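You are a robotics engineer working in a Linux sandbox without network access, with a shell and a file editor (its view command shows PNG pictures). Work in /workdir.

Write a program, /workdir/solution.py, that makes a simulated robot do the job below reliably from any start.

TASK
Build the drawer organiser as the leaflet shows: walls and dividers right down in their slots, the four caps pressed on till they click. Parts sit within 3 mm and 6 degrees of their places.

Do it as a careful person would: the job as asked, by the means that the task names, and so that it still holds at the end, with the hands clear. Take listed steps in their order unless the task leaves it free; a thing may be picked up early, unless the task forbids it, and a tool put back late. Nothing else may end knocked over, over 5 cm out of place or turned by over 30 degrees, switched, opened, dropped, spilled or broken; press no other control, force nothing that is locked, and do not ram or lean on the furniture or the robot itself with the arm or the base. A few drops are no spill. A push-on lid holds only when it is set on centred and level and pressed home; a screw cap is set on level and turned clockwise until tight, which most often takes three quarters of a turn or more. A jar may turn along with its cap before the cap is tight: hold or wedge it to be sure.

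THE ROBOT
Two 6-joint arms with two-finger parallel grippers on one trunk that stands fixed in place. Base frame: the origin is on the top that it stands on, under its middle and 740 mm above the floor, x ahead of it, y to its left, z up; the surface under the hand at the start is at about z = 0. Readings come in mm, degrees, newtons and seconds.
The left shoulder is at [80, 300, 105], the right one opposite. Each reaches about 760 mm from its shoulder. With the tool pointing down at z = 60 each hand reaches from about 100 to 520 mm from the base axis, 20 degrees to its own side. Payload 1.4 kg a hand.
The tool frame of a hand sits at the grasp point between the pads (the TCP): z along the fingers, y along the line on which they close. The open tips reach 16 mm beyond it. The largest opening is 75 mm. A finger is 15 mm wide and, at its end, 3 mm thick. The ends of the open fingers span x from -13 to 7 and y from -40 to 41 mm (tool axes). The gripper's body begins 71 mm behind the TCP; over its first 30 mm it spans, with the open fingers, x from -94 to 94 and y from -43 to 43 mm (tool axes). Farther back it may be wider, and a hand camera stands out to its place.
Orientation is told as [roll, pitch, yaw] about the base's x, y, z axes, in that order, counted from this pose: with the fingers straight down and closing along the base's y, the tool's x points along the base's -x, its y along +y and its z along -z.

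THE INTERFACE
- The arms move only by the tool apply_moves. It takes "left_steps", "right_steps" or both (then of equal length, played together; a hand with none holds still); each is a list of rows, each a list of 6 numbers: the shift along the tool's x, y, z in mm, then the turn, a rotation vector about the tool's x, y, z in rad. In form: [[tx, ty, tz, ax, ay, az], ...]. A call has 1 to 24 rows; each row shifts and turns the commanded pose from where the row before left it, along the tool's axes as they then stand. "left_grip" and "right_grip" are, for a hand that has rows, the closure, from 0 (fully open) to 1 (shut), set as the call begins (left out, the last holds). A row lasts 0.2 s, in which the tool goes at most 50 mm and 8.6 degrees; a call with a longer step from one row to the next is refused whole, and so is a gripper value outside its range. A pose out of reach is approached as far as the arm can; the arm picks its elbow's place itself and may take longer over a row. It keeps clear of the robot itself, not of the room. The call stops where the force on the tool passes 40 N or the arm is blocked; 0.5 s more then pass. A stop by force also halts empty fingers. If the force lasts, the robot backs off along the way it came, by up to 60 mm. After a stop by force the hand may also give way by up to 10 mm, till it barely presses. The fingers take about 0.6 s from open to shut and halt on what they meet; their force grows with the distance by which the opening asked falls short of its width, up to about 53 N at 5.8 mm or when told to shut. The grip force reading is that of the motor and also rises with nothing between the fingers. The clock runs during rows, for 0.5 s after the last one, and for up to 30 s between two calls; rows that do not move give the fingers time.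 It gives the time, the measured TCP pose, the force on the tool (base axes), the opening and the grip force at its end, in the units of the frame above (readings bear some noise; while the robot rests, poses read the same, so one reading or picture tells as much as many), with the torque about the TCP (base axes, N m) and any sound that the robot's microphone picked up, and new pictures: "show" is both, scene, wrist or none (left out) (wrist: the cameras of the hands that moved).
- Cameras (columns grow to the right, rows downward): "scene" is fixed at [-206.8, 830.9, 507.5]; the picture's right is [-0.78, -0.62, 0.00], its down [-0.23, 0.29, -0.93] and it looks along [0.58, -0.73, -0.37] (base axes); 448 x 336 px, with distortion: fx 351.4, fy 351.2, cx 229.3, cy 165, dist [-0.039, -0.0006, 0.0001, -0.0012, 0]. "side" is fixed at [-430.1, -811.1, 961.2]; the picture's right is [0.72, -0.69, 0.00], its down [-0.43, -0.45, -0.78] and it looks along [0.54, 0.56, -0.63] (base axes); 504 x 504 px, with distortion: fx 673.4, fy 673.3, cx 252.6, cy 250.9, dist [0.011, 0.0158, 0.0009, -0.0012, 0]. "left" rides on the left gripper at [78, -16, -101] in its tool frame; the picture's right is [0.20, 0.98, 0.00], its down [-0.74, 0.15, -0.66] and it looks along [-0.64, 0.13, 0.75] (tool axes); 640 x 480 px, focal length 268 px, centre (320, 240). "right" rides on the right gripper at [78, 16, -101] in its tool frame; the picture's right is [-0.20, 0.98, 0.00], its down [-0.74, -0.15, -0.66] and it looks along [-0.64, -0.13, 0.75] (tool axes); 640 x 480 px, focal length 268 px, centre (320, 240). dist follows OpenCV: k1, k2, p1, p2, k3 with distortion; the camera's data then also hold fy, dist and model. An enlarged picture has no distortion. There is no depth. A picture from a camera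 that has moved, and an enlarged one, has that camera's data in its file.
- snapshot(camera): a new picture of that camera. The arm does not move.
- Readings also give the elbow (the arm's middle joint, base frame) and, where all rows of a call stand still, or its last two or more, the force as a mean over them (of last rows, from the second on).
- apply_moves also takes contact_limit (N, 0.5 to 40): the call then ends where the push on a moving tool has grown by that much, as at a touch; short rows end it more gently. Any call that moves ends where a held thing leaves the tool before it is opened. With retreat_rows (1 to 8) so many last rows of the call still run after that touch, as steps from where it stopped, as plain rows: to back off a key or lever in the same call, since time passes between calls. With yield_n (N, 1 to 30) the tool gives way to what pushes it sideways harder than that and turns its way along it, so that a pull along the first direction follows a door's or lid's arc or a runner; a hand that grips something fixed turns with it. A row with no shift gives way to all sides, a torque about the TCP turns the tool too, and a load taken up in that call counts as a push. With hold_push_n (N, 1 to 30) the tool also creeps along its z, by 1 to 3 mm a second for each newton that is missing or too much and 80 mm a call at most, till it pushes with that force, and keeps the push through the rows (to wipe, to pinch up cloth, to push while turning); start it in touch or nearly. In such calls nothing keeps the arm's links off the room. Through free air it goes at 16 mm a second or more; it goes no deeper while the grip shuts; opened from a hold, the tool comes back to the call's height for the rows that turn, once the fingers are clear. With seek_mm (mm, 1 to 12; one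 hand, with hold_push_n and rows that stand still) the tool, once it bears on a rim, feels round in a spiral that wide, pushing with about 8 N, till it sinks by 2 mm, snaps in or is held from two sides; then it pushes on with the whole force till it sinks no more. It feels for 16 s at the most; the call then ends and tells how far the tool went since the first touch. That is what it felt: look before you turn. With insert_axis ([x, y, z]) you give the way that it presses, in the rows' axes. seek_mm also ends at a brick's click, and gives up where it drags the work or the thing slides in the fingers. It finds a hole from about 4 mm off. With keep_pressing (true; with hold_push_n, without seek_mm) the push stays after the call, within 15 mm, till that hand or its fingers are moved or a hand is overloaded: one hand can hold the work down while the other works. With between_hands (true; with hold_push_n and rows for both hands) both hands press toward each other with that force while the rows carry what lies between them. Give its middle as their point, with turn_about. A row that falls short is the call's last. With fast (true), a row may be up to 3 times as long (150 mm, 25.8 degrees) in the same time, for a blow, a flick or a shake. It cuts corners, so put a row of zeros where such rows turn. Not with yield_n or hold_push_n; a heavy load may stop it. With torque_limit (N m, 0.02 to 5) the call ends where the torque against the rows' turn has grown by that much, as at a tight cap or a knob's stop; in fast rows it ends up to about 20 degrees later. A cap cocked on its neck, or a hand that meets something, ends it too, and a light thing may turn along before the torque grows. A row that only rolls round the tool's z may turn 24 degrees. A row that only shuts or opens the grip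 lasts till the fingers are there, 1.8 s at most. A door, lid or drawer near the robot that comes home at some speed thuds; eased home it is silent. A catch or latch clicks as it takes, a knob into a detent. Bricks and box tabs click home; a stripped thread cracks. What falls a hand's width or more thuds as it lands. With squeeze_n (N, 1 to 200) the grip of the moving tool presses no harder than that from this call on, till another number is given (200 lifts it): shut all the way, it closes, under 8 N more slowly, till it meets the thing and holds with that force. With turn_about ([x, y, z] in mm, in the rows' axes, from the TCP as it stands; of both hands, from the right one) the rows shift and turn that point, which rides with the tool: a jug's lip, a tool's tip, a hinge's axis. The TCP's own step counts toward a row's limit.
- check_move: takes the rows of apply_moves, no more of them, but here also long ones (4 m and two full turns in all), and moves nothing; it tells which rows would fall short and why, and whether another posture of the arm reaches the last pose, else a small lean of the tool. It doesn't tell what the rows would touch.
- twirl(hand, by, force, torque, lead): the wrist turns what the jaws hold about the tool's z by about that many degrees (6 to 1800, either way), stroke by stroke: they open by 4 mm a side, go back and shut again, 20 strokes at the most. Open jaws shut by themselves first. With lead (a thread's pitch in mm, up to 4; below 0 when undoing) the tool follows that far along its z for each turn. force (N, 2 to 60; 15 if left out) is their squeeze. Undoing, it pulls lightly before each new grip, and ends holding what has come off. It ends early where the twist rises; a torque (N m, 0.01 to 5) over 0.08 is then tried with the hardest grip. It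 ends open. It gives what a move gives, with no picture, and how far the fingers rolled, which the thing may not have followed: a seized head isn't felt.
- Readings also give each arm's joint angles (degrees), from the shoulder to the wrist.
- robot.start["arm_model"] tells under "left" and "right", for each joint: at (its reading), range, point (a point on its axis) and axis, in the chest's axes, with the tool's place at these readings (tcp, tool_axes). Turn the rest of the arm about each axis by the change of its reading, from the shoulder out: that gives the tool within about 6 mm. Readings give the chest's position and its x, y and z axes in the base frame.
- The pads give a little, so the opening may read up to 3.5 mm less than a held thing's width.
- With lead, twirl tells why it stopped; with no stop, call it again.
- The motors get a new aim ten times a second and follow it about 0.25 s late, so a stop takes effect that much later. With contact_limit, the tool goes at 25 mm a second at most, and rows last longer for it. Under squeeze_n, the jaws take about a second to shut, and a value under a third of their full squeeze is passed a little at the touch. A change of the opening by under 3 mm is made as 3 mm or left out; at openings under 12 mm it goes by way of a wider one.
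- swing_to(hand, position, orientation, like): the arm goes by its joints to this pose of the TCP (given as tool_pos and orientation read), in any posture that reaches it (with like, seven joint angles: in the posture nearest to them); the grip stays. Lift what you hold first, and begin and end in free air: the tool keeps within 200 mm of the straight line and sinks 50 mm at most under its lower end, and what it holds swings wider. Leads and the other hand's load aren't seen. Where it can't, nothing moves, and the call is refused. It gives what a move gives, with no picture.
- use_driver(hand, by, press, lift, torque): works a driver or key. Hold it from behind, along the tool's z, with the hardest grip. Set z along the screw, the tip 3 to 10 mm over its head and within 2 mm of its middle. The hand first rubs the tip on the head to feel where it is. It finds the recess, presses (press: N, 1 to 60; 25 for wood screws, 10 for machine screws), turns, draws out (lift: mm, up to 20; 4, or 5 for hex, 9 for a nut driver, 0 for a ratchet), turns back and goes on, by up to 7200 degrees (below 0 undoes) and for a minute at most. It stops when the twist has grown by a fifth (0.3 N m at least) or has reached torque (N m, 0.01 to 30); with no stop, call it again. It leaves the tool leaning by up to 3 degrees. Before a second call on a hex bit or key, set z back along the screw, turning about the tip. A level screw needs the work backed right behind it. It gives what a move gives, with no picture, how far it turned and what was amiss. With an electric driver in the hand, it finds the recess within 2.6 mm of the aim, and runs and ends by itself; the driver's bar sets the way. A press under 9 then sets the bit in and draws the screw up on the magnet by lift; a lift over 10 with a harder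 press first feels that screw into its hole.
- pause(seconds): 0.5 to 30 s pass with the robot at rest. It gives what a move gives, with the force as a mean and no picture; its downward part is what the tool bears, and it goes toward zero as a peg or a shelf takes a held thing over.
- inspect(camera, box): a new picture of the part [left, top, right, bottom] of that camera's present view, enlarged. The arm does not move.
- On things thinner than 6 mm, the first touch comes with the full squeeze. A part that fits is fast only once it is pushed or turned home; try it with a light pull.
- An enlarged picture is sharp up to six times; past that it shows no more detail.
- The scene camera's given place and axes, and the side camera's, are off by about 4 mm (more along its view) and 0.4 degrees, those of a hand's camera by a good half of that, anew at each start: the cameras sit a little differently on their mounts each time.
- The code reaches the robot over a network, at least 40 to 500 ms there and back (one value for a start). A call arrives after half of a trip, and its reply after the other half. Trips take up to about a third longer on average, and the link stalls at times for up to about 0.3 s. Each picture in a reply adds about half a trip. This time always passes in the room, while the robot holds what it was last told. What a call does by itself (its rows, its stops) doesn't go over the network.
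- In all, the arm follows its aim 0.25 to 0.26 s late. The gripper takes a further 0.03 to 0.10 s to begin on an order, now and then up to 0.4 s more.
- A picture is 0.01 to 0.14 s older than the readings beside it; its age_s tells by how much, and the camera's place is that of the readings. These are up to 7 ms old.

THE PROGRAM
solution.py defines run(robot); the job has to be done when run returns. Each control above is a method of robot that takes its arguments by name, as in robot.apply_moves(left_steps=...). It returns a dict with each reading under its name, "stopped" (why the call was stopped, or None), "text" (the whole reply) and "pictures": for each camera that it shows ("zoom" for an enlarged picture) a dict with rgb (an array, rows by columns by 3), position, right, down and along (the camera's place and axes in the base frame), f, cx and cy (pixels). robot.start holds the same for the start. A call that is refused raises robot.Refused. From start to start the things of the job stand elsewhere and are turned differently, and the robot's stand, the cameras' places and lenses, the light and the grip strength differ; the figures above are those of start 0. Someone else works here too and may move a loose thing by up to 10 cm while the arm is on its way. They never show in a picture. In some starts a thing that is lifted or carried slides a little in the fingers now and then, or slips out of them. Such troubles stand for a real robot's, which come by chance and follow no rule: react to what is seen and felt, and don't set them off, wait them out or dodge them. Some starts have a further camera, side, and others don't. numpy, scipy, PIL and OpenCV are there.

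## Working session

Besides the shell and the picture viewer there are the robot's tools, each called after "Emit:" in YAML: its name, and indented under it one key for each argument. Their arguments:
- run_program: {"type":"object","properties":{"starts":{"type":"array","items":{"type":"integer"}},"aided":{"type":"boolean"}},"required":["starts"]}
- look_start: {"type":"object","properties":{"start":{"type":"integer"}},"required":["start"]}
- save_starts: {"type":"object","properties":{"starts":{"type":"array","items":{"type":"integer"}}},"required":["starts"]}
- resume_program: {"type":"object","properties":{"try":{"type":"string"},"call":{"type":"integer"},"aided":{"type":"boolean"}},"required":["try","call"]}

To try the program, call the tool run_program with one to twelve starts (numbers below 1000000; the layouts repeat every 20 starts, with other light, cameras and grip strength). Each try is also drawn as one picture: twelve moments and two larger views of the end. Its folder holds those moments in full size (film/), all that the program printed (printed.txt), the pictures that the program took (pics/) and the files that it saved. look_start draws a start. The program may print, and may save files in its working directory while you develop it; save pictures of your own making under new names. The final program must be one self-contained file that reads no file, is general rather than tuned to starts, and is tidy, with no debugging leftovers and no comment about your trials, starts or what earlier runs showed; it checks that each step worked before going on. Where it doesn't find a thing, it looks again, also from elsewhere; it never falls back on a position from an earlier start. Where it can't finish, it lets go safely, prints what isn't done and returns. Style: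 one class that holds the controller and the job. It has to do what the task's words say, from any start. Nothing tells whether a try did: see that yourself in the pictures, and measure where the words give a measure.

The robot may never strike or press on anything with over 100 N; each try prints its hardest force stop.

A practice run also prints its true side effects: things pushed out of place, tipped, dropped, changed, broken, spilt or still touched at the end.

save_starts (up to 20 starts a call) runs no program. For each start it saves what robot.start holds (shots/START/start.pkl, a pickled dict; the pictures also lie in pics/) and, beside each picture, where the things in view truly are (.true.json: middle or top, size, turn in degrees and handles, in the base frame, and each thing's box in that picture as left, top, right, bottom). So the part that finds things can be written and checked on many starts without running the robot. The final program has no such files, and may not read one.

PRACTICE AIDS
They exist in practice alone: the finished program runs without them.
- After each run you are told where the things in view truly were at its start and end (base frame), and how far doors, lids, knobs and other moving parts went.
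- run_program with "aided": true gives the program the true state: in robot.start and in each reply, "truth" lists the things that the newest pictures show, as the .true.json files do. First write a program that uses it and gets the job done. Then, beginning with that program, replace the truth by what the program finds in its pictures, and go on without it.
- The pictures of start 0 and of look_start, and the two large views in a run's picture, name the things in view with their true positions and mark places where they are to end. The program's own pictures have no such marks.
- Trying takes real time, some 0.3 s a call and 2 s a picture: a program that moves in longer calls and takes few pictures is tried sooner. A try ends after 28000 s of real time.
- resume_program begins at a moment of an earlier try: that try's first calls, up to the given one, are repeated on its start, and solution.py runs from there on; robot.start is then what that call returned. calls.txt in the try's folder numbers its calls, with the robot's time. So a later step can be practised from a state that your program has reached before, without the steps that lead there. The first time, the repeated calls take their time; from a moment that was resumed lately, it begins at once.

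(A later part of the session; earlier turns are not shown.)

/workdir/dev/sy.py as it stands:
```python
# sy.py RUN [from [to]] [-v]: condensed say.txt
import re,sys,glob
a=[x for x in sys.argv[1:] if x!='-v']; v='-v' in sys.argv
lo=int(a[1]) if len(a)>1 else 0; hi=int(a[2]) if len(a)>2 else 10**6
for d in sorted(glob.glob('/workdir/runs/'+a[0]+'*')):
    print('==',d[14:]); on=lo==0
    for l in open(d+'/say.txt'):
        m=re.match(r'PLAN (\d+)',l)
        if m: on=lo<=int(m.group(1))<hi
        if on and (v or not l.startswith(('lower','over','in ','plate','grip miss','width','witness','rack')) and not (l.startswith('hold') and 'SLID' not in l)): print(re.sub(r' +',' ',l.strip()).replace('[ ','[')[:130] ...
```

Emit:
run_program:
  starts: [240,244,247,248,249,231,232,234,237,238]
  aided: true

```text
start 240: the program ran to its end; ended at 571 s after 241 calls; force stops 0; side effects: none; picture: runs/043_start240/film.png
truly, at the start (base frame, mm): organiser bottom middle [310.0, -68.0, 6.0], turned -1.0 degrees; corner post middle [377.0, 328.0, 41.0], turned -166.0 degrees; corner post middle [435.0, 96.0, 32.0], turned 102.0 degrees; corner post middle [405.0, 224.0, 41.0], turned -90.0 degrees; corner post middle [375.0, 130.0, 41.0], turned -27.0 degrees; long organiser wall middle [248.0, 255.0, 37.0], turned -90.0 degrees; short organiser wall middle [353.0, -248.0, 37.0], turned -11.0 degrees; long organiser wall middle [294.0, 255.0, 37.0], turned -90.0 degrees; short organiser wall middle [344.0, -295.0, 37.0], turned -11.0 degrees; long divider middle [340.0, 255.0, 37.0], turned -90.0 degrees; cross divider middle [335.0, -342.0, 37.0], turned -11.0 degrees; cross divider middle [326.0, -389.0, 37.0], turned -11.0 degrees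; cross divider middle [317.0, -436.0, 37.0], turned -11.0 degrees; post cap middle [438.0, 359.0, 18.0], turned 39.0 degrees; post cap middle [470.0, 286.0, 19.0], turned -90.0 degrees; post cap middle [470.0, 224.0, 19.0], turned -90.0 degrees
truly, at the end (base frame, mm): organiser bottom middle [310.0, -68.0, 6.0], turned -1.0 degrees; corner post middle [185.0, -154.0, 35.0], turned -1.0 degrees; corner post middle [431.0, -158.0, 35.0], turned 89.0 degrees; corner post middle [405.0, 224.0, 41.0], turned -90.0 degrees; corner post middle [434.0, 18.0, 35.0], turned 179.0 degrees; long organiser wall middle [248.0, 255.0, 37.0], turned -90.0 degrees; short organiser wall middle [353.0, -248.0, 37.0], turned -11.0 degrees; long organiser wall middle [294.0, 255.0, 37.0], turned -90.0 degrees; short organiser wall middle [344.0, -295.0, 37.0], turned -11.0 degrees; long divider middle [340.0, 255.0, 37.0], turned -90.0 degrees; cross divider middle [335.0, -342.0, 37.0], turned -11.0 degrees; cross divider middle [326.0, -389.0, 37.0], turned -11.0 degrees; cross divider middle [317.0, -436.0, 37.0], turned -11.0 degrees; post cap middle [438.0, 359.0, 18.0], turned 39.0 degrees; post cap middle [470.0, 286.0, 19.0], turned -90.0 degrees; post cap middle [470.0, 224.0, 19.0], turned -90.0 degrees
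Stopped: too many failures (dev)
Not done: post, long wall, long wall, short wall, short wall, long divider, cross divider, cross divider, cross divider, cap, cap, cap, cap
failed 9

start 244: the program ran to its end; ended at 2030 s after 986 calls; force stops 0; side effects: none; picture: runs/043_start244/film.png
truly, at the start (base frame, mm): organiser bottom middle [371.0, -158.0, 6.0], turned -1.0 degrees; corner post middle [355.0, 248.0, 41.0], turned -90.0 degrees; corner post middle [355.0, 186.0, 41.0], turned -90.0 degrees; corner post middle [393.0, 7.0, 18.0], turned 29.0 degrees; corner post middle [319.0, 56.0, 37.0], turned 90.0 degrees; long organiser wall middle [198.0, 155.0, 37.0], turned -90.0 degrees; short organiser wall middle [239.0, -365.0, 37.0], turned 5.0 degrees; long organiser wall middle [244.0, 155.0, 37.0], turned -90.0 degrees; short organiser wall middle [243.0, -412.0, 37.0], turned 5.0 degrees; long divider middle [288.0, 155.0, 37.0], turned -90.0 degrees; cross divider middle [247.0, -460.0, 37.0], turned 5.0 degrees; cross divider middle [250.0, -508.0, 37.0], turned 5.0 degrees; cross divider middle [254.0, -556.0, 37.0], turned 5.0 degrees; post cap middle [451.0, 240.0, 18.0], turned 85.0 degrees; post cap middle [420.0, 186.0, 19.0], turned -90.0 degrees; post cap middle [383.0, 136.0, 18.0], turned 122.0 degrees
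truly, at the end (base frame, mm): organiser bottom middle [371.0, -158.0, 6.0], turned -1.0 degrees; corner post middle [492.0, -248.0, 35.0], turned 89.0 degrees; corner post middle [496.0, -72.0, 35.0], turned 179.0 degrees; corner post middle [250.0, -67.0, 35.0], turned -91.0 degrees; corner post middle [246.0, -243.0, 35.0], turned -1.0 degrees; long organiser wall middle [373.0, -70.0, 40.0], turned 179.0 degrees; short organiser wall middle [494.0, -160.0, 40.0], turned -91.0 degrees; long organiser wall middle [369.0, -246.0, 40.0], turned 179.0 degrees; short organiser wall middle [248.0, -155.0, 40.0], turned 89.0 degrees; long divider middle [371.0, -158.0, 40.0], turned 179.0 degrees; cross divider middle [441.0, -159.0, 40.0], turned -91.0 degrees; cross divider middle [387.0, -158.0, 40.0], turned 89.0 degrees; cross divider middle [325.0, -157.0, 40.0], turned 89.0 degrees; post cap middle [246.0, -243.0, 68.0], turned -1.0 degrees; post cap middle [250.0, -67.0, 68.0], turned 179.0 degrees; post cap middle [496.0, -72.0, 68.0], turned 89.0 degrees
The organiser is built.
failed 6

start 247: the program ran to its end; ended at 1548 s after 760 calls; force stops 0; side effects: none; picture: runs/043_start247/film.png
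truly, at the start (base frame, mm): organiser bottom middle [440.0, 56.0, 6.0], turned 89.0 degrees; corner post middle [405.0, 448.0, 41.0], turned -90.0 degrees; corner post middle [405.0, 386.0, 41.0], turned -90.0 degrees; corner post middle [405.0, 324.0, 41.0], turned -90.0 degrees; corner post middle [405.0, 262.0, 41.0], turned -90.0 degrees; long organiser wall middle [248.0, 355.0, 37.0], turned -90.0 degrees; short organiser wall middle [333.0, -158.0, 37.0], turned 12.0 degrees; long organiser wall middle [294.0, 355.0, 37.0], turned -90.0 degrees; short organiser wall middle [343.0, -205.0, 37.0], turned 12.0 degrees; long divider middle [340.0, 355.0, 37.0], turned -90.0 degrees; cross divider middle [352.0, -252.0, 37.0], turned 12.0 degrees; cross divider middle [362.0, -299.0, 37.0], turned 12.0 degrees; cross divider middle [372.0, -346.0, 37.0], turned 12.0 degrees; post cap middle [451.0, 465.0, 18.0], turned 60.0 degrees; post cap middle [500.0, 370.0, 18.0], turned -62.0 degrees; post cap middle [470.0, 324.0, 19.0], turned -90.0 degrees
truly, at the end (base frame, mm): organiser bottom middle [440.0, 56.0, 6.0], turned 89.0 degrees; corner post middle [354.0, 180.0, 35.0], turned -91.0 degrees; corner post middle [530.0, 177.0, 35.0], turned 179.0 degrees; corner post middle [526.0, -69.0, 35.0], turned 89.0 degrees; corner post middle [350.0, -66.0, 35.0], turned -1.0 degrees; long organiser wall middle [352.0, 57.0, 40.0], turned 89.0 degrees; short organiser wall middle [438.0, -67.0, 40.0], turned -1.0 degrees; long organiser wall middle [528.0, 54.0, 40.0], turned 89.0 degrees; short organiser wall middle [442.0, 179.0, 40.0], turned 179.0 degrees; long divider middle [440.0, 55.0, 40.0], turned 89.0 degrees; cross divider middle [439.0,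 -15.0, 40.0], turned -1.0 degrees; cross divider middle [439.0, 39.0, 40.0], turned -1.0 degrees; cross divider middle [440.0, 101.0, 40.0], turned -1.0 degrees; post cap middle [530.0, 177.0, 68.0], turned 89.0 degrees; post cap middle [526.0, -69.0, 68.0], turned -91.0 degrees; post cap middle [350.0, -66.0, 68.0], turned 89.0 degrees
The organiser is built.
failed 0

start 248: the program ran to its end; ended at 732 s after 325 calls; force stops 0; side effects: none; picture: runs/043_start248/film.png
truly, at the start (base frame, mm): organiser bottom middle [374.0, -148.0, 6.0], turned -172.0 degrees; corner post middle [405.0, 298.0, 41.0], turned -90.0 degrees; corner post middle [535.0, 49.0, 32.0], turned 177.0 degrees; corner post middle [372.0, 183.0, 41.0], turned 11.0 degrees; corner post middle [377.0, 127.0, 41.0], turned 93.0 degrees; long organiser wall middle [248.0, 205.0, 37.0], turned -90.0 degrees; short organiser wall middle [294.0, -315.0, 37.0], turned -4.0 degrees; long organiser wall middle [294.0, 205.0, 37.0], turned -90.0 degrees; short organiser wall middle [291.0, -363.0, 37.0], turned -4.0 degrees; long divider middle [340.0, 205.0, 37.0], turned -90.0 degrees; cross divider middle [288.0, -410.0, 37.0], turned -4.0 degrees; cross divider middle [285.0, -458.0, 37.0], turned -4.0 degrees; cross divider middle [282.0, -506.0, 37.0], turned -4.0 degrees; post cap middle [502.0, 299.0, 18.0], turned 73.0 degrees; post cap middle [431.0, 241.0, 17.0], turned 69.0 degrees; post cap middle [470.0, 174.0, 19.0], turned -90.0 degrees
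truly, at the end (base frame, mm): organiser bottom middle [375.0, -148.0, 6.0], turned -171.0 degrees; corner post middle [266.0, -254.0, 35.0], turned 9.0 degrees; corner post middle [510.0, -216.0, 35.0], turned 100.0 degrees; corner post middle [240.0, -80.0, 35.0], turned -81.0 degrees; corner post middle [483.0, -42.0, 35.0], turned -171.0 degrees; long organiser wall middle [248.0, 205.0, 37.0], turned -90.0 degrees; short organiser wall middle [294.0, -315.0, 37.0], turned -4.0 degrees; long organiser wall middle [294.0, 205.0, 37.0], turned -90.0 degrees; short organiser wall middle [291.0, -363.0, 37.0], turned -4.0 degrees; long divider middle [340.0, 205.0, 37.0], turned -90.0 degrees; cross divider middle [288.0, -410.0, 37.0], turned -4.0 degrees; cross divider middle [285.0, -458.0, 37.0], turned -4.0 degrees; cross divider middle [282.0, -506.0, 37.0], turned -4.0 degrees; post cap middle [502.0, 299.0, 18.0], turned 73.0 degrees; post cap middle [431.0, 241.0, 17.0], turned 69.0 degrees; post cap middle [470.0, 174.0, 19.0], turned -90.0 degrees
Stopped: too many failures (dev)
Not done: long wall, long wall, short wall, short wall, long divider, cross divider, cross divider, cross divider, cap, cap, cap, cap
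failed 9

start 249: the program ran to its end; ended at 1936 s after 948 calls; force stops 0; side effects: none; picture: runs/043_start249/film.png
truly, at the start (base frame, mm): organiser bottom middle [325.0, -61.0, 6.0], turned -92.0 degrees; corner post middle [372.0, 363.0, 41.0], turned 8.0 degrees; corner post middle [405.0, 286.0, 41.0], turned -90.0 degrees; corner post middle [405.0, 224.0, 41.0], turned -90.0 degrees; corner post middle [462.0, 67.0, 12.0], turned 39.0 degrees; long organiser wall middle [248.0, 255.0, 37.0], turned -90.0 degrees; short organiser wall middle [338.0, -267.0, 37.0], turned -6.0 degrees; long organiser wall middle [294.0, 255.0, 37.0], turned -90.0 degrees; short organiser wall middle [332.0, -315.0, 37.0], turned -6.0 degrees; long divider middle [340.0, 255.0, 37.0], turned -90.0 degrees; cross divider middle [327.0, -363.0, 37.0], turned -6.0 degrees; cross divider middle [322.0, -411.0, 37.0], turned -6.0 degrees; cross divider middle [317.0, -458.0, 37.0], turned -6.0 degrees; post cap middle [470.0, 348.0, 19.0], turned -90.0 degrees; post cap middle [470.0, 286.0, 19.0], turned -90.0 degrees; post cap middle [470.0, 224.0, 19.0], turned -90.0 degrees
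truly, at the end (base frame, mm): organiser bottom middle [325.0, -61.0, 6.0], turned -92.0 degrees; corner post middle [408.0, -187.0, 35.0], turned 88.0 degrees; corner post middle [232.0, -181.0, 35.0], turned -2.0 degrees; corner post middle [417.0, 59.0, 35.0], turned 178.0 degrees; corner post middle [242.0, 66.0, 35.0], turned -92.0 degrees; long organiser wall middle [413.0, -64.0, 40.0], turned -92.0 degrees; short organiser wall middle [320.0, -184.0, 40.0], turned -2.0 degrees; long organiser wall middle [237.0, -57.0, 40.0], turned -92.0 degrees; short organiser wall middle [330.0, 62.0, 40.0], turned -2.0 degrees; long divider middle [325.0, -61.0, 40.0], turned -92.0 degrees; cross divider middle [325.0, -45.0, 40.0], turned -2.0 degrees; cross divider middle [328.0, 9.0, 40.0], turned -2.0 degrees; cross divider middle [323.0, -107.0, 40.0], turned -2.0 degrees; post cap middle [242.0, 66.0, 68.0], turned -2.0 degrees; post cap middle [408.0, -187.0, 68.0], turned 178.0 degrees; post cap middle [232.0, -181.0, 68.0], turned -92.0 degrees
The organiser is built.
failed 0

start 231: the program ran to its end; ended at 1686 s after 815 calls; force stops 0; side effects: none; picture: runs/043_start231/film.png
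truly, at the start (base frame, mm): organiser bottom middle [322.0, -5.0, 6.0], turned 83.0 degrees; corner post middle [405.0, 398.0, 41.0], turned -90.0 degrees; corner post middle [443.0, 154.0, 32.0], turned -71.0 degrees; corner post middle [369.0, 247.0, 25.0], turned -25.0 degrees; corner post middle [371.0, 191.0, 21.0], turned -22.0 degrees; long organiser wall middle [248.0, 305.0, 37.0], turned -90.0 degrees; short organiser wall middle [349.0, -213.0, 37.0], turned -5.0 degrees; long organiser wall middle [294.0, 305.0, 37.0], turned -90.0 degrees; short organiser wall middle [345.0, -261.0, 37.0], turned -5.0 degrees; long divider middle [338.0, 305.0, 37.0], turned -90.0 degrees; cross divider middle [341.0, -309.0, 37.0], turned -5.0 degrees; cross divider middle [337.0, -357.0, 37.0], turned -5.0 degrees; cross divider middle [333.0, -405.0, 37.0], turned -5.0 degrees; post cap middle [470.0, 398.0, 19.0], turned -90.0 degrees; post cap middle [470.0, 336.0, 19.0], turned -90.0 degrees; post cap middle [497.0, 259.0, 18.0], turned 69.0 degrees
truly, at the end (base frame, mm): organiser bottom middle [322.0, -5.0, 6.0], turned 83.0 degrees; corner post middle [394.0, -138.0, 35.0], turned 83.0 degrees; corner post middle [425.0, 106.0, 35.0], turned 173.0 degrees; corner post middle [250.0, 128.0, 35.0], turned -97.0 degrees; corner post middle [220.0, -116.0, 35.0], turned -7.0 degrees; long organiser wall middle [410.0, -16.0, 40.0], turned 83.0 degrees; short organiser wall middle [307.0, -127.0, 40.0], turned -7.0 degrees; long organiser wall middle [235.0, 6.0, 40.0], turned 83.0 degrees; short organiser wall middle [338.0, 117.0, 40.0], turned -7.0 degrees; long divider middle [323.0, -5.0, 40.0], turned 83.0 degrees; cross divider middle [321.0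, -21.0, 40.0], turned -7.0 degrees; cross divider middle [329.0, 41.0, 40.0], turned -7.0 degrees; cross divider middle [314.0, -74.0, 40.0], turned -7.0 degrees; post cap middle [220.0, -116.0, 68.0], turned 173.0 degrees; post cap middle [250.0, 128.0, 68.0], turned -97.0 degrees; post cap middle [425.0, 106.0, 68.0], turned 83.0 degrees
The organiser is built.
failed 1

start 232: the program ran to its end; ended at 553 s after 213 calls; force stops 0; side effects: none; picture: runs/043_start232/film.png
truly, at the start (base frame, mm): organiser bottom middle [281.0, -25.0, 6.0], turned -173.0 degrees; corner post middle [315.0, 336.0, 41.0], turned -30.0 degrees; corner post middle [379.0, 334.0, 33.0], turned -86.0 degrees; corner post middle [349.0, 274.0, 41.0], turned -87.0 degrees; corner post middle [352.0, 212.0, 41.0], turned -87.0 degrees; long organiser wall middle [191.0, 297.0, 37.0], turned -87.0 degrees; short organiser wall middle [265.0, -203.0, 37.0], turned 1.0 degrees; long organiser wall middle [237.0, 300.0, 37.0], turned -87.0 degrees; short organiser wall middle [266.0, -251.0, 37.0], turned 1.0 degrees; long divider middle [283.0, 302.0, 37.0], turned -87.0 degrees; cross divider middle [267.0, -299.0, 37.0], turned 1.0 degrees; cross divider middle [268.0, -347.0, 37.0], turned 1.0 degrees; cross divider middle [268.0, -395.0, 37.0], turned 1.0 degrees; post cap middle [435.0, 393.0, 18.0], turned 96.0 degrees; post cap middle [411.0, 339.0, 19.0], turned -89.0 degrees; post cap middle [414.0, 278.0, 19.0], turned -87.0 degrees
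truly, at the end (base frame, mm): organiser bottom middle [281.0, -25.0, 6.0], turned -173.0 degrees; corner post middle [315.0, 336.0, 41.0], turned -30.0 degrees; corner post middle [379.0, 334.0, 33.0], turned -86.0 degrees; corner post middle [349.0, 274.0, 41.0], turned -87.0 degrees; corner post middle [352.0, 212.0, 41.0], turned -87.0 degrees; long organiser wall middle [191.0, 297.0, 37.0], turned -87.0 degrees; short organiser wall middle [265.0, -203.0, 37.0], turned 1.0 degrees; long organiser wall middle [237.0, 300.0, 37.0], turned -87.0 degrees; short organiser wall middle [266.0, -251.0, 37.0], turned 1.0 degrees; long divider middle [283.0, 302.0, 37.0], turned -87.0 degrees; cross divider middle [267.0, -299.0, 37.0], turned 1.0 degrees; cross divider middle [268.0, -347.0, 37.0], turned 1.0 degrees; cross divider middle [268.0, -395.0, 37.0], turned 1.0 degrees; post cap middle [435.0, 393.0, 18.0], turned 96.0 degrees; post cap middle [411.0, 339.0, 19.0], turned -89.0 degrees; post cap middle [414.0, 278.0, 19.0], turned -87.0 degrees
Stopped: too many failures (dev)
Not done: post, post, post, post, long wall, long wall, short wall, short wall, long divider, cross divider, cross divider, cross divider, cap, cap, cap, cap
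failed 9

start 234: the program ran to its end; ended at 2313 s after 1149 calls; force stops 0; side effects: none; picture: runs/043_start234/film.png
truly, at the start (base frame, mm): organiser bottom middle [427.0, -179.0, 6.0], turned 0.0 degrees; corner post middle [405.0, 248.0, 41.0], turned -90.0 degrees; corner post middle [571.0, 19.0, 32.0], turned 106.0 degrees; corner post middle [405.0, 124.0, 41.0], turned -90.0 degrees; corner post middle [369.0, 48.0, 37.0], turned -1.0 degrees; long organiser wall middle [248.0, 155.0, 37.0], turned -90.0 degrees; short organiser wall middle [262.0, -355.0, 37.0], turned 11.0 degrees; long organiser wall middle [294.0, 155.0, 37.0], turned -90.0 degrees; short organiser wall middle [271.0, -402.0, 37.0], turned 11.0 degrees; long divider middle [338.0, 155.0, 37.0], turned -90.0 degrees; cross divider middle [281.0, -449.0, 37.0], turned 11.0 degrees; cross divider middle [290.0, -496.0, 37.0], turned 11.0 degrees; cross divider middle [299.0, -543.0, 37.0], turned 11.0 degrees; post cap middle [470.0, 248.0, 19.0], turned -90.0 degrees; post cap middle [470.0, 186.0, 19.0], turned -90.0 degrees; post cap middle [470.0, 124.0, 19.0], turned -90.0 degrees
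truly, at the end (base frame, mm): organiser bottom middle [405.0, -144.0, 6.0], turned 3.0 degrees; corner post middle [278.0, -63.0, 35.0], turned -87.0 degrees; corner post middle [533.0, -225.0, 35.0], turned 93.0 degrees; corner post middle [524.0, -49.0, 35.0], turned -177.0 degrees; corner post middle [287.0, -238.0, 35.0], turned 3.0 degrees; long organiser wall middle [401.0, -56.0, 40.0], turned -177.0 degrees; short organiser wall middle [283.0, -151.0, 40.0], turned 93.0 degrees; long organiser wall middle [411.0, -232.0, 40.0], turned -177.0 degrees; short organiser wall middle [529.0, -138.0, 40.0], turned 93.0 degrees; long divider middle [406.0, -144.0, 40.0], turned -177.0 degrees; cross divider middle [476.0, -140.0, 40.0], turned 93.0 degrees; cross divider middle [422.0, -144.0, 40.0], turned 93.0 degrees; cross divider middle [360.0, -147.0, 40.0], turned 93.0 degrees; post cap middle [533.0, -225.0, 68.0], turned 93.0 degrees; post cap middle [278.0, -63.0, 68.0], turned -177.0 degrees; post cap middle [287.0, -238.0, 68.0], turned 3.0 degrees
The organiser is built.
failed 5

start 237: the program ran to its end; ended at 1949 s after 956 calls; force stops 0; side effects: none; picture: runs/043_start237/film.png
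truly, at the start (base frame, mm): organiser bottom middle [437.0, 53.0, 6.0], turned 177.0 degrees; corner post middle [466.0, 458.0, 30.0], turned -91.0 degrees; corner post middle [516.0, 203.0, 32.0], turned 68.0 degrees; corner post middle [405.0, 324.0, 41.0], turned -90.0 degrees; corner post middle [371.0, 193.0, 12.0], turned -56.0 degrees; long organiser wall middle [248.0, 355.0, 37.0], turned -90.0 degrees; short organiser wall middle [329.0, -163.0, 37.0], turned 11.0 degrees; long organiser wall middle [294.0, 355.0, 37.0], turned -90.0 degrees; short organiser wall middle [338.0, -211.0, 37.0], turned 11.0 degrees; long divider middle [340.0, 355.0, 37.0], turned -90.0 degrees; cross divider middle [346.0, -258.0, 37.0], turned 11.0 degrees; cross divider middle [355.0, -305.0, 37.0], turned 11.0 degrees; cross divider middle [364.0, -352.0, 37.0], turned 11.0 degrees; post cap middle [378.0, 449.0, 18.0], turned -76.0 degrees; post cap middle [430.0, 395.0, 17.0], turned 106.0 degrees; post cap middle [470.0, 324.0, 19.0], turned -90.0 degrees
truly, at the end (base frame, mm): organiser bottom middle [430.0, 53.0, 6.0], turned 177.0 degrees; corner post middle [313.0, 148.0, 35.0], turned -94.0 degrees; corner post middle [548.0, -43.0, 35.0], turned 87.0 degrees; corner post middle [558.0, 133.0, 35.0], turned 177.0 degrees; corner post middle [302.0, -28.0, 35.0], turned -3.0 degrees; long organiser wall middle [426.0, -36.0, 40.0], turned 177.0 degrees; short organiser wall middle [553.0, 45.0, 40.0], turned 87.0 degrees; long organiser wall middle [436.0, 140.0, 40.0], turned 177.0 degrees; short organiser wall middle [307.0, 59.0, 40.0], turned 87.0 degrees; long divider middle [431.0, 52.0, 40.0], turned 177.0 degrees; cross divider middle [500.0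, 48.0, 40.0], turned 87.0 degrees; cross divider middle [446.0, 51.0, 40.0], turned 87.0 degrees; cross divider middle [384.0, 55.0, 40.0], turned 87.0 degrees; post cap middle [558.0, 133.0, 68.0], turned -93.0 degrees; post cap middle [302.0, -28.0, 68.0], turned 86.0 degrees; post cap middle [548.0, -43.0, 68.0], turned -93.0 degrees
The organiser is built.
failed 0

start 238: the program ran to its end; ended at 1856 s after 889 calls; force stops 0; side effects: none; picture: runs/043_start238/film.png
truly, at the start (base frame, mm): organiser bottom middle [443.0, -26.0, 6.0], turned -179.0 degrees; corner post middle [443.0, 407.0, 41.0], turned -141.0 degrees; corner post middle [514.0, 143.0, 32.0], turned 84.0 degrees; corner post middle [452.0, 153.0, 12.0], turned 91.0 degrees; corner post middle [379.0, 217.0, 41.0], turned 92.0 degrees; long organiser wall middle [248.0, 305.0, 37.0], turned -90.0 degrees; short organiser wall middle [361.0, -200.0, 37.0], turned -8.0 degrees; long organiser wall middle [294.0, 305.0, 37.0], turned -90.0 degrees; short organiser wall middle [355.0, -247.0, 37.0], turned -8.0 degrees; long divider middle [340.0, 305.0, 37.0], turned -90.0 degrees; cross divider middle [348.0, -295.0, 37.0], turned -8.0 degrees; cross divider middle [342.0, -342.0, 37.0], turned -8.0 degrees; cross divider middle [335.0, -390.0, 37.0], turned -8.0 degrees; post cap middle [493.0, 408.0, 17.0], turned -2.0 degrees; post cap middle [446.0, 341.0, 17.0], turned 12.0 degrees; post cap middle [521.0, 299.0, 14.0], turned -93.0 degrees
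truly, at the end (base frame, mm): organiser bottom middle [432.0, -28.0, 6.0], turned -178.0 degrees; corner post middle [307.0, 57.0, 35.0], turned -89.0 degrees; corner post middle [553.0, 63.0, 35.0], turned -179.0 degrees; corner post middle [312.0, -119.0, 35.0], turned 1.0 degrees; corner post middle [558.0, -113.0, 35.0], turned 91.0 degrees; long organiser wall middle [430.0, 60.0, 40.0], turned -179.0 degrees; short organiser wall middle [555.0, -25.0, 40.0], turned -88.0 degrees; long organiser wall middle [435.0, -116.0, 40.0], turned -178.0 degrees; short organiser wall middle [309.0, -31.0, 40.0], turned 92.0 degrees; long divider middle [432.0, -28.0, 40.0], turned -179.0 degrees; cross divider middle [502.0, -26.0, 40.0], turned 91.0 degrees; cross divider middle [448.0, -28.0, 40.0], turned 92.0 degrees; cross divider middle [387.0, -29.0, 40.0], turned 92.0 degrees; post cap middle [312.0, -119.0, 68.0], turned 2.0 degrees; post cap middle [558.0, -113.0, 68.0], turned -89.0 degrees; post cap middle [307.0, 57.0, 68.0], turned -89.0 degrees
The organiser is built.
failed 0
```

```bash
cd /workdir/dev; for s in 240 232 248; do python3 sy.py 043_start$s -v | grep -v "^calibrate\|^rack" | tail -22 | cut -c1-125; done
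```

```text
PLAN 232 post loose [384. 228. 19.] -> [-123. 88.] left put 2.51 t7 cpu27 mb411
FAILED 234
PLAN 234 post loose [384. 228. 19.] -> [-123. 88.] left put 2.08 t7 cpu28 mb411
FAILED 236
PLAN 236 post loose [384. 228. 19.] -> [-123. 88.] left put 3.41 t7 cpu28 mb411
FAILED 238
TRACE Traceback (most recent call last):
File "solution.py", line 2431, in run
stage()
~~~~~^^
File "solution.py", line 2411, in build
self.advance(kinds)
~~~~~~~~~~~~^^^^^^^
File "solution.py", line 2353, in advance
failed(self, done)
~~~~~~^^^^^^^^^^^^
File "solution.py", line 2497, in failed
if FAILS[0]>=MAXFAIL: raise RuntimeError('too many failures (dev)')
^^^^^^^^^^^^^^^^^^^^^^^^^^^^^^^^^^^^^^^^^^^^^
RuntimeError: too many failures (dev)

checkpoint end 241 t7 cpu28 mb411
PLAN 209 post loose [301. 338. 19.] -> [-123. 88.] left put 3.26 t6 cpu45 mb406
FAILED 210
PLAN 210 post loose [337. 214. 18.] -> [-123. 88.] left put 2.09 t6 cpu47 mb406
FAILED 211
PLAN 211 post loose [301. 338. 19.] -> [-123. 88.] left put 4.46 t6 cpu49 mb406
FAILED 212
TRACE Traceback (most recent call last):
File "solution.py", line 2431, in run
stage()
~~~~~^^
File "solution.py", line 2411, in build
self.advance(kinds)
~~~~~~~~~~~~^^^^^^^
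File "solution.py", line 2353, in advance
failed(self, done)
~~~~~~^^^^^^^^^^^^
File "solution.py", line 2497, in failed
if FAILS[0]>=MAXFAIL: raise RuntimeError('too many failures (dev)')
^^^^^^^^^^^^^^^^^^^^^^^^^^^^^^^^^^^^^^^^^^^^^
RuntimeError: too many failures (dev)

checkpoint end 213 t6 cpu49 mb406
PLAN 321 short wall loose [295. -363. 9.] -> [-123. 0.] right hand over 16.38 t9 cpu41 mb404
FAILED 322
PLAN 322 short wall loose [295. -363. 9.] -> [-123. 0.] right hand over 16.76 t9 cpu41 mb404
FAILED 323
PLAN 323 short wall loose [298. -315. 9.] -> [-123. 0.] right hand over 16.65 t9 cpu42 mb404
FAILED 324
TRACE Traceback (most recent call last):
File "solution.py", line 2431, in run
stage()
~~~~~^^
File "solution.py", line 2411, in build
self.advance(kinds)
~~~~~~~~~~~~^^^^^^^
File "solution.py", line 2353, in advance
failed(self, done)
~~~~~~^^^^^^^^^^^^
File "solution.py", line 2497, in failed
if FAILS[0]>=MAXFAIL: raise RuntimeError('too many failures (dev)')
^^^^^^^^^^^^^^^^^^^^^^^^^^^^^^^^^^^^^^^^^^^^^
RuntimeError: too many failures (dev)

checkpoint end 325 t9 cpu42 mb404
```

```bash
cd /workdir; ls; ls dev dev/src; ls runs | tail -15
```

```text
__pycache__
dev
pics
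runs
shots
solution.py
start0
dev:
base0.py
build.sh
cal1.pkl
cal1.py
cal2.py
cal3.pkl
cal3.py
cal4.py
ck.py
d4.py
d5.py
dbg.py
devkit.py
drops.py
ed.py
ex1.py
ex1run.py
ex2run.py
ex3.py
ex4.py
ex5.py
ex6.py
final_039.py
ins.py
kin.py
lagf.py
last.py
lim.py
lint.py
m.png
m2.png
main.py
mkres.sh
mock.py
mockall.sh
mon.sh
mont.py
off.py
pk.py
plot.py
q.py
res.py
src
src_036
src_037
src_038
src_041
strip.py
summ.py
sy.py
t.py
t2.py
t3.py
top.py
vis.py

dev/src:
a_geometry.py
b_shapes.py
c_vision.py
c_z_find.py
d_grasps.py
e_state.py
f_motion.py
g_look.py
h_plan.py
i_insert.py
j_job.py
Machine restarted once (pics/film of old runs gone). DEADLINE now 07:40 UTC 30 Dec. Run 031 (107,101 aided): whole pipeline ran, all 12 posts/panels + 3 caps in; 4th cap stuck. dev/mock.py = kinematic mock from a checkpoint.
Run 032: 'blocked' stop at ~12deg joint lag (=30-33 N at far reach); hold_push gives 12 N sideways (avoid). Fast ramp overshoots the block. Cap in-hand fit on goldness alone gives false 15deg slides (pale top face) -> add creases + real image; use OTHER hand as witness camera. Real time ~1.6 s/call.
Run 034 (resume 031_start101@458): witness + creased cap model -> 4 caps first try. Resume replay is SLOW (20 min for 458 calls) - prefer fresh runs. dev/sy.py RUN [from to] [-v] = condensed say.txt; mkres.sh RUN CK builds a resume.
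Replaced drag by nudge (side push with shut tips); dev/top.py CK = top view of a checkpoint's world.
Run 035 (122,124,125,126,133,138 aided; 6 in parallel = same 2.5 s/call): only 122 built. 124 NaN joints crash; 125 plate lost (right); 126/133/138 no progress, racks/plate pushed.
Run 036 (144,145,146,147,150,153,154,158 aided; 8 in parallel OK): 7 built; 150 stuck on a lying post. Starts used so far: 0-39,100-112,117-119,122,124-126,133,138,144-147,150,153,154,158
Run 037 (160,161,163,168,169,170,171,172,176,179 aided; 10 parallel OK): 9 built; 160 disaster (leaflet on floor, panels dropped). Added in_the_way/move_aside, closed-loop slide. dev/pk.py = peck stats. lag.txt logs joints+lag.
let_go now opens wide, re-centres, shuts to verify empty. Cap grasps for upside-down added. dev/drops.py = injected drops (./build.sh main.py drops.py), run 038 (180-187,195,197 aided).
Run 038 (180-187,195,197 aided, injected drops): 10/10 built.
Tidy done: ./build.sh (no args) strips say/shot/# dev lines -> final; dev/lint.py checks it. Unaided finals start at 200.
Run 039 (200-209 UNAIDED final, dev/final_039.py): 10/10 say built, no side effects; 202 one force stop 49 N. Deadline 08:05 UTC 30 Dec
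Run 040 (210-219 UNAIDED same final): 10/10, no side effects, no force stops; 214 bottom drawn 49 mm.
041_start228
041_start229
042_start0
042_start15
042_start4
043_start231
043_start232
043_start234
043_start237
043_start238
043_start240
043_start244
043_start247
043_start248
043_start249
```

```bash
cd /workdir/dev; diff -r src_041 src
```

```text
diff -r src_041/a_geometry.py src/a_geometry.py
136,139d135
< def joint_room(joints):
<     return np.minimum(joints - JOINT_LOW, JOINT_HIGH - joints).min(-1)
< 
< 
diff -r src_041/d_grasps.py src/d_grasps.py
134a135,154
> def passing_costs(kind, giver, holds, grasps):
>     """What it costs to pass a part from each of the giver's holds to the grasp paired with it."""
>     holds, grasps = np.broadcast_arrays(holds, grasps)
>     across, sizes, others = inverse(holds) @ grasps, widths(kind, holds), widths(kind, grasps)
>     gap = np.where(across[:, 2, 2] < .75, 15.0, 0)
>     for size, other in set(zip(sizes, others)):
>         for back, (gives, takes) in [(0, (0, 0)), *product((0, 8, 20), ((0, 1), (1, 0)))]:
>             keep = (sizes == size) & (others == other) & (gap > 2.5)
>             moved = shift(z=back * gives) @ across[keep] @ shift(z=-back * takes)
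>             gap[keep] = np.minimum(gap[keep], sphere_gaps(hand_spheres(giver, size + 12 * gives), moved,
>                                                           hand_spheres(OTHER[giver], other + 12 * takes)))
>     return np.where(gap > 2.5, HANDOVER + 10 / np.maximum(gap, 1), np.inf)
> 
> 
> def shortlist(costs):
>     """The indices of the lowest costs, and of a spread of the other finite ones."""
>     order = np.argsort(costs)[:np.isfinite(costs).sum()]
>     return np.r_[order[:16], order[16::len(order) // 24 + 1]]
> 
> 
diff -r src_041/e_state.py src/e_state.py
19c19,20
<             self.arms[hand] = Record(command=reading, joints=solve_joints(hand, reading), play=np.zeros(6),
---
>             joints = solve_joints(hand, reading)
>             self.arms[hand] = Record(command=reading, home=joints, joints=joints, play=np.zeros(6),
diff -r src_041/f_motion.py src/f_motion.py
41c41,42
<         joints = self.joints_for(hand, start @ twist(np.outer(np.arange(1, count + 1) / count, step)))
---
>         tools = start @ twist(np.outer(np.arange(1, count + 1) / count, step))
>         joints = self.joints_for(hand, tools)
43c44
<         reached = np.cumprod(joint_room(joints) > min(-3, joint_room(self.arms[hand].joints) - 3)) > 0
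---
>         reached = np.cumprod(self.leeway(hand, tools) > min(0, self.leeway(hand, start)) - 3) > 0
140c141,142
<         path = self.route(hand, goal, opening or arm.opening) if joint_room(goal) > -1 else None
---
>         leeway = self.leeway(hand, self.tool(hand, goal))
>         path = self.route(hand, goal, opening or arm.opening) if leeway > -1 else None
156,157c158,160
<         # What the joints miss by beyond their friction is an error in the reckoned command.
<         arm.command = links(hand, arm.joints - .85 * np.clip(arm.joints - goal, -.7, .7))[-1]
---
>         # Clear of their stops, what the joints miss by beyond friction is an error in the reckoned command.
>         if leeway > 4:
>             arm.command = links(hand, arm.joints - .85 * np.clip(arm.joints - goal, -.7, .7))[-1]
diff -r src_041/g_look.py src/g_look.py
40,41c40
<         joints = self.joints_for(hand, tools)
<         keep, spheres = (joint_room(joints) > 8) & (tools[:, 2, 2] < -.35), self.bulk(hand, 0)
---
>         keep, spheres = (self.leeway(hand, tools) > 8) & (tools[:, 2, 2] < -.35), self.bulk(hand, 0)
52c51
<         return joints[keep], eyes[:, 0] - target, unseen.sum(1)
---
>         return self.joints_for(hand, tools[keep]), eyes[:, 0] - target, unseen.sum(1)
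diff -r src_041/h_plan.py src/h_plan.py
6,8c6,12
<         """By how many degrees the joints keep within their ranges at these tool poses."""
<         offsets = self.state[self.arms[hand].slots][OFFSET]
<         return joint_room(solve_joints(hand, inverse(self.foot(hand)) @ tools) - offsets)
---
>         """By how many degrees the joints keep within their ranges at these tool poses, both as they
>         read and as they stand: an arm reaches out by as much as its offsets draw the tool in."""
>         arm, tools = self.arms[hand], inverse(self.foot(hand)) @ tools
>         offsets = self.state[arm.slots][OFFSET]
>         read, true = links(hand, [arm.home, arm.home + offsets])[-1][:, :3, 3]
>         joints = np.array([solve_joints(hand, T @ tools) for T in (EYE, shift(*read - true))]) - offsets
>         return np.minimum(joints - JOINT_LOW, JOINT_HIGH - joints).min((0, -1))
91,92c95,102
<             remain = np.where(grasps.cost < 1, DETOUR + grasps.cost, np.inf)
<             plans += [self.plan_handover(kind, *start, remain, room) for start in starts]
---
>             good = np.flatnonzero(grasps.cost < 1)
>             for hand, holds, costs in starts:
>                 onward = np.full(len(grasps.cost), np.inf)
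>                 onward[good] = DETOUR
>                 for last in shortlist(remain[hand]):
>                     back = passing_costs(kind, OTHER[hand], grasps.poses[good], grasps.poses[last])
>                     onward[good] = np.minimum(onward[good], back + remain[hand][last])
>                 plans.append(self.plan_handover(kind, hand, holds, costs, grasps.cost + onward, room))
99c109
<             np.argsort(costs)[:24], np.flatnonzero(np.isfinite(remain))))
---
>             shortlist(costs), np.flatnonzero(np.isfinite(remain))))
101,110c111
<         gap = np.where(across[:, 2, 2] < .75, 15.0, 0)
<         for size, other in set(zip(widths(kind, holds[first]), widths(kind, grasps[second]))):
<             pairs = (widths(kind, holds[first]) == size) & (widths(kind, grasps[second]) == other)
<             for back, (gives, takes) in [(0, (0, 0)), *product((0, 8, 20), ((0, 1), (1, 0)))]:
<                 keep = pairs & (gap > 2.5)
<                 moved = shift(z=back * gives) @ across[keep] @ shift(z=-back * takes)
<                 gap[keep] = np.minimum(gap[keep], sphere_gaps(hand_spheres(giver, size + 12 * gives), moved,
<                                                               hand_spheres(taker, other + 12 * takes)))
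<         pair_cost = np.where(gap > 2.5, HANDOVER + costs[first] + remain[second] + 10 / np.maximum(gap, 1),
<                              np.inf)
---
>         pair_cost = costs[first] + passing_costs(kind, giver, holds[first], grasps[second]) + remain[second]
diff -r src_041/i_insert.py src/i_insert.py
22c22
<             side = max((1, -1), key=lambda side: joint_room(self.joints_for(hand, at(side, LEAN, 0, 0))))
---
>             side = max((1, -1), key=lambda side: self.leeway(hand, at(side, LEAN, 0, 0)))
32a33,34
>         if norm(self.miss(hand, over, feet)[:, :2]).max() > 6:
>             return False
```

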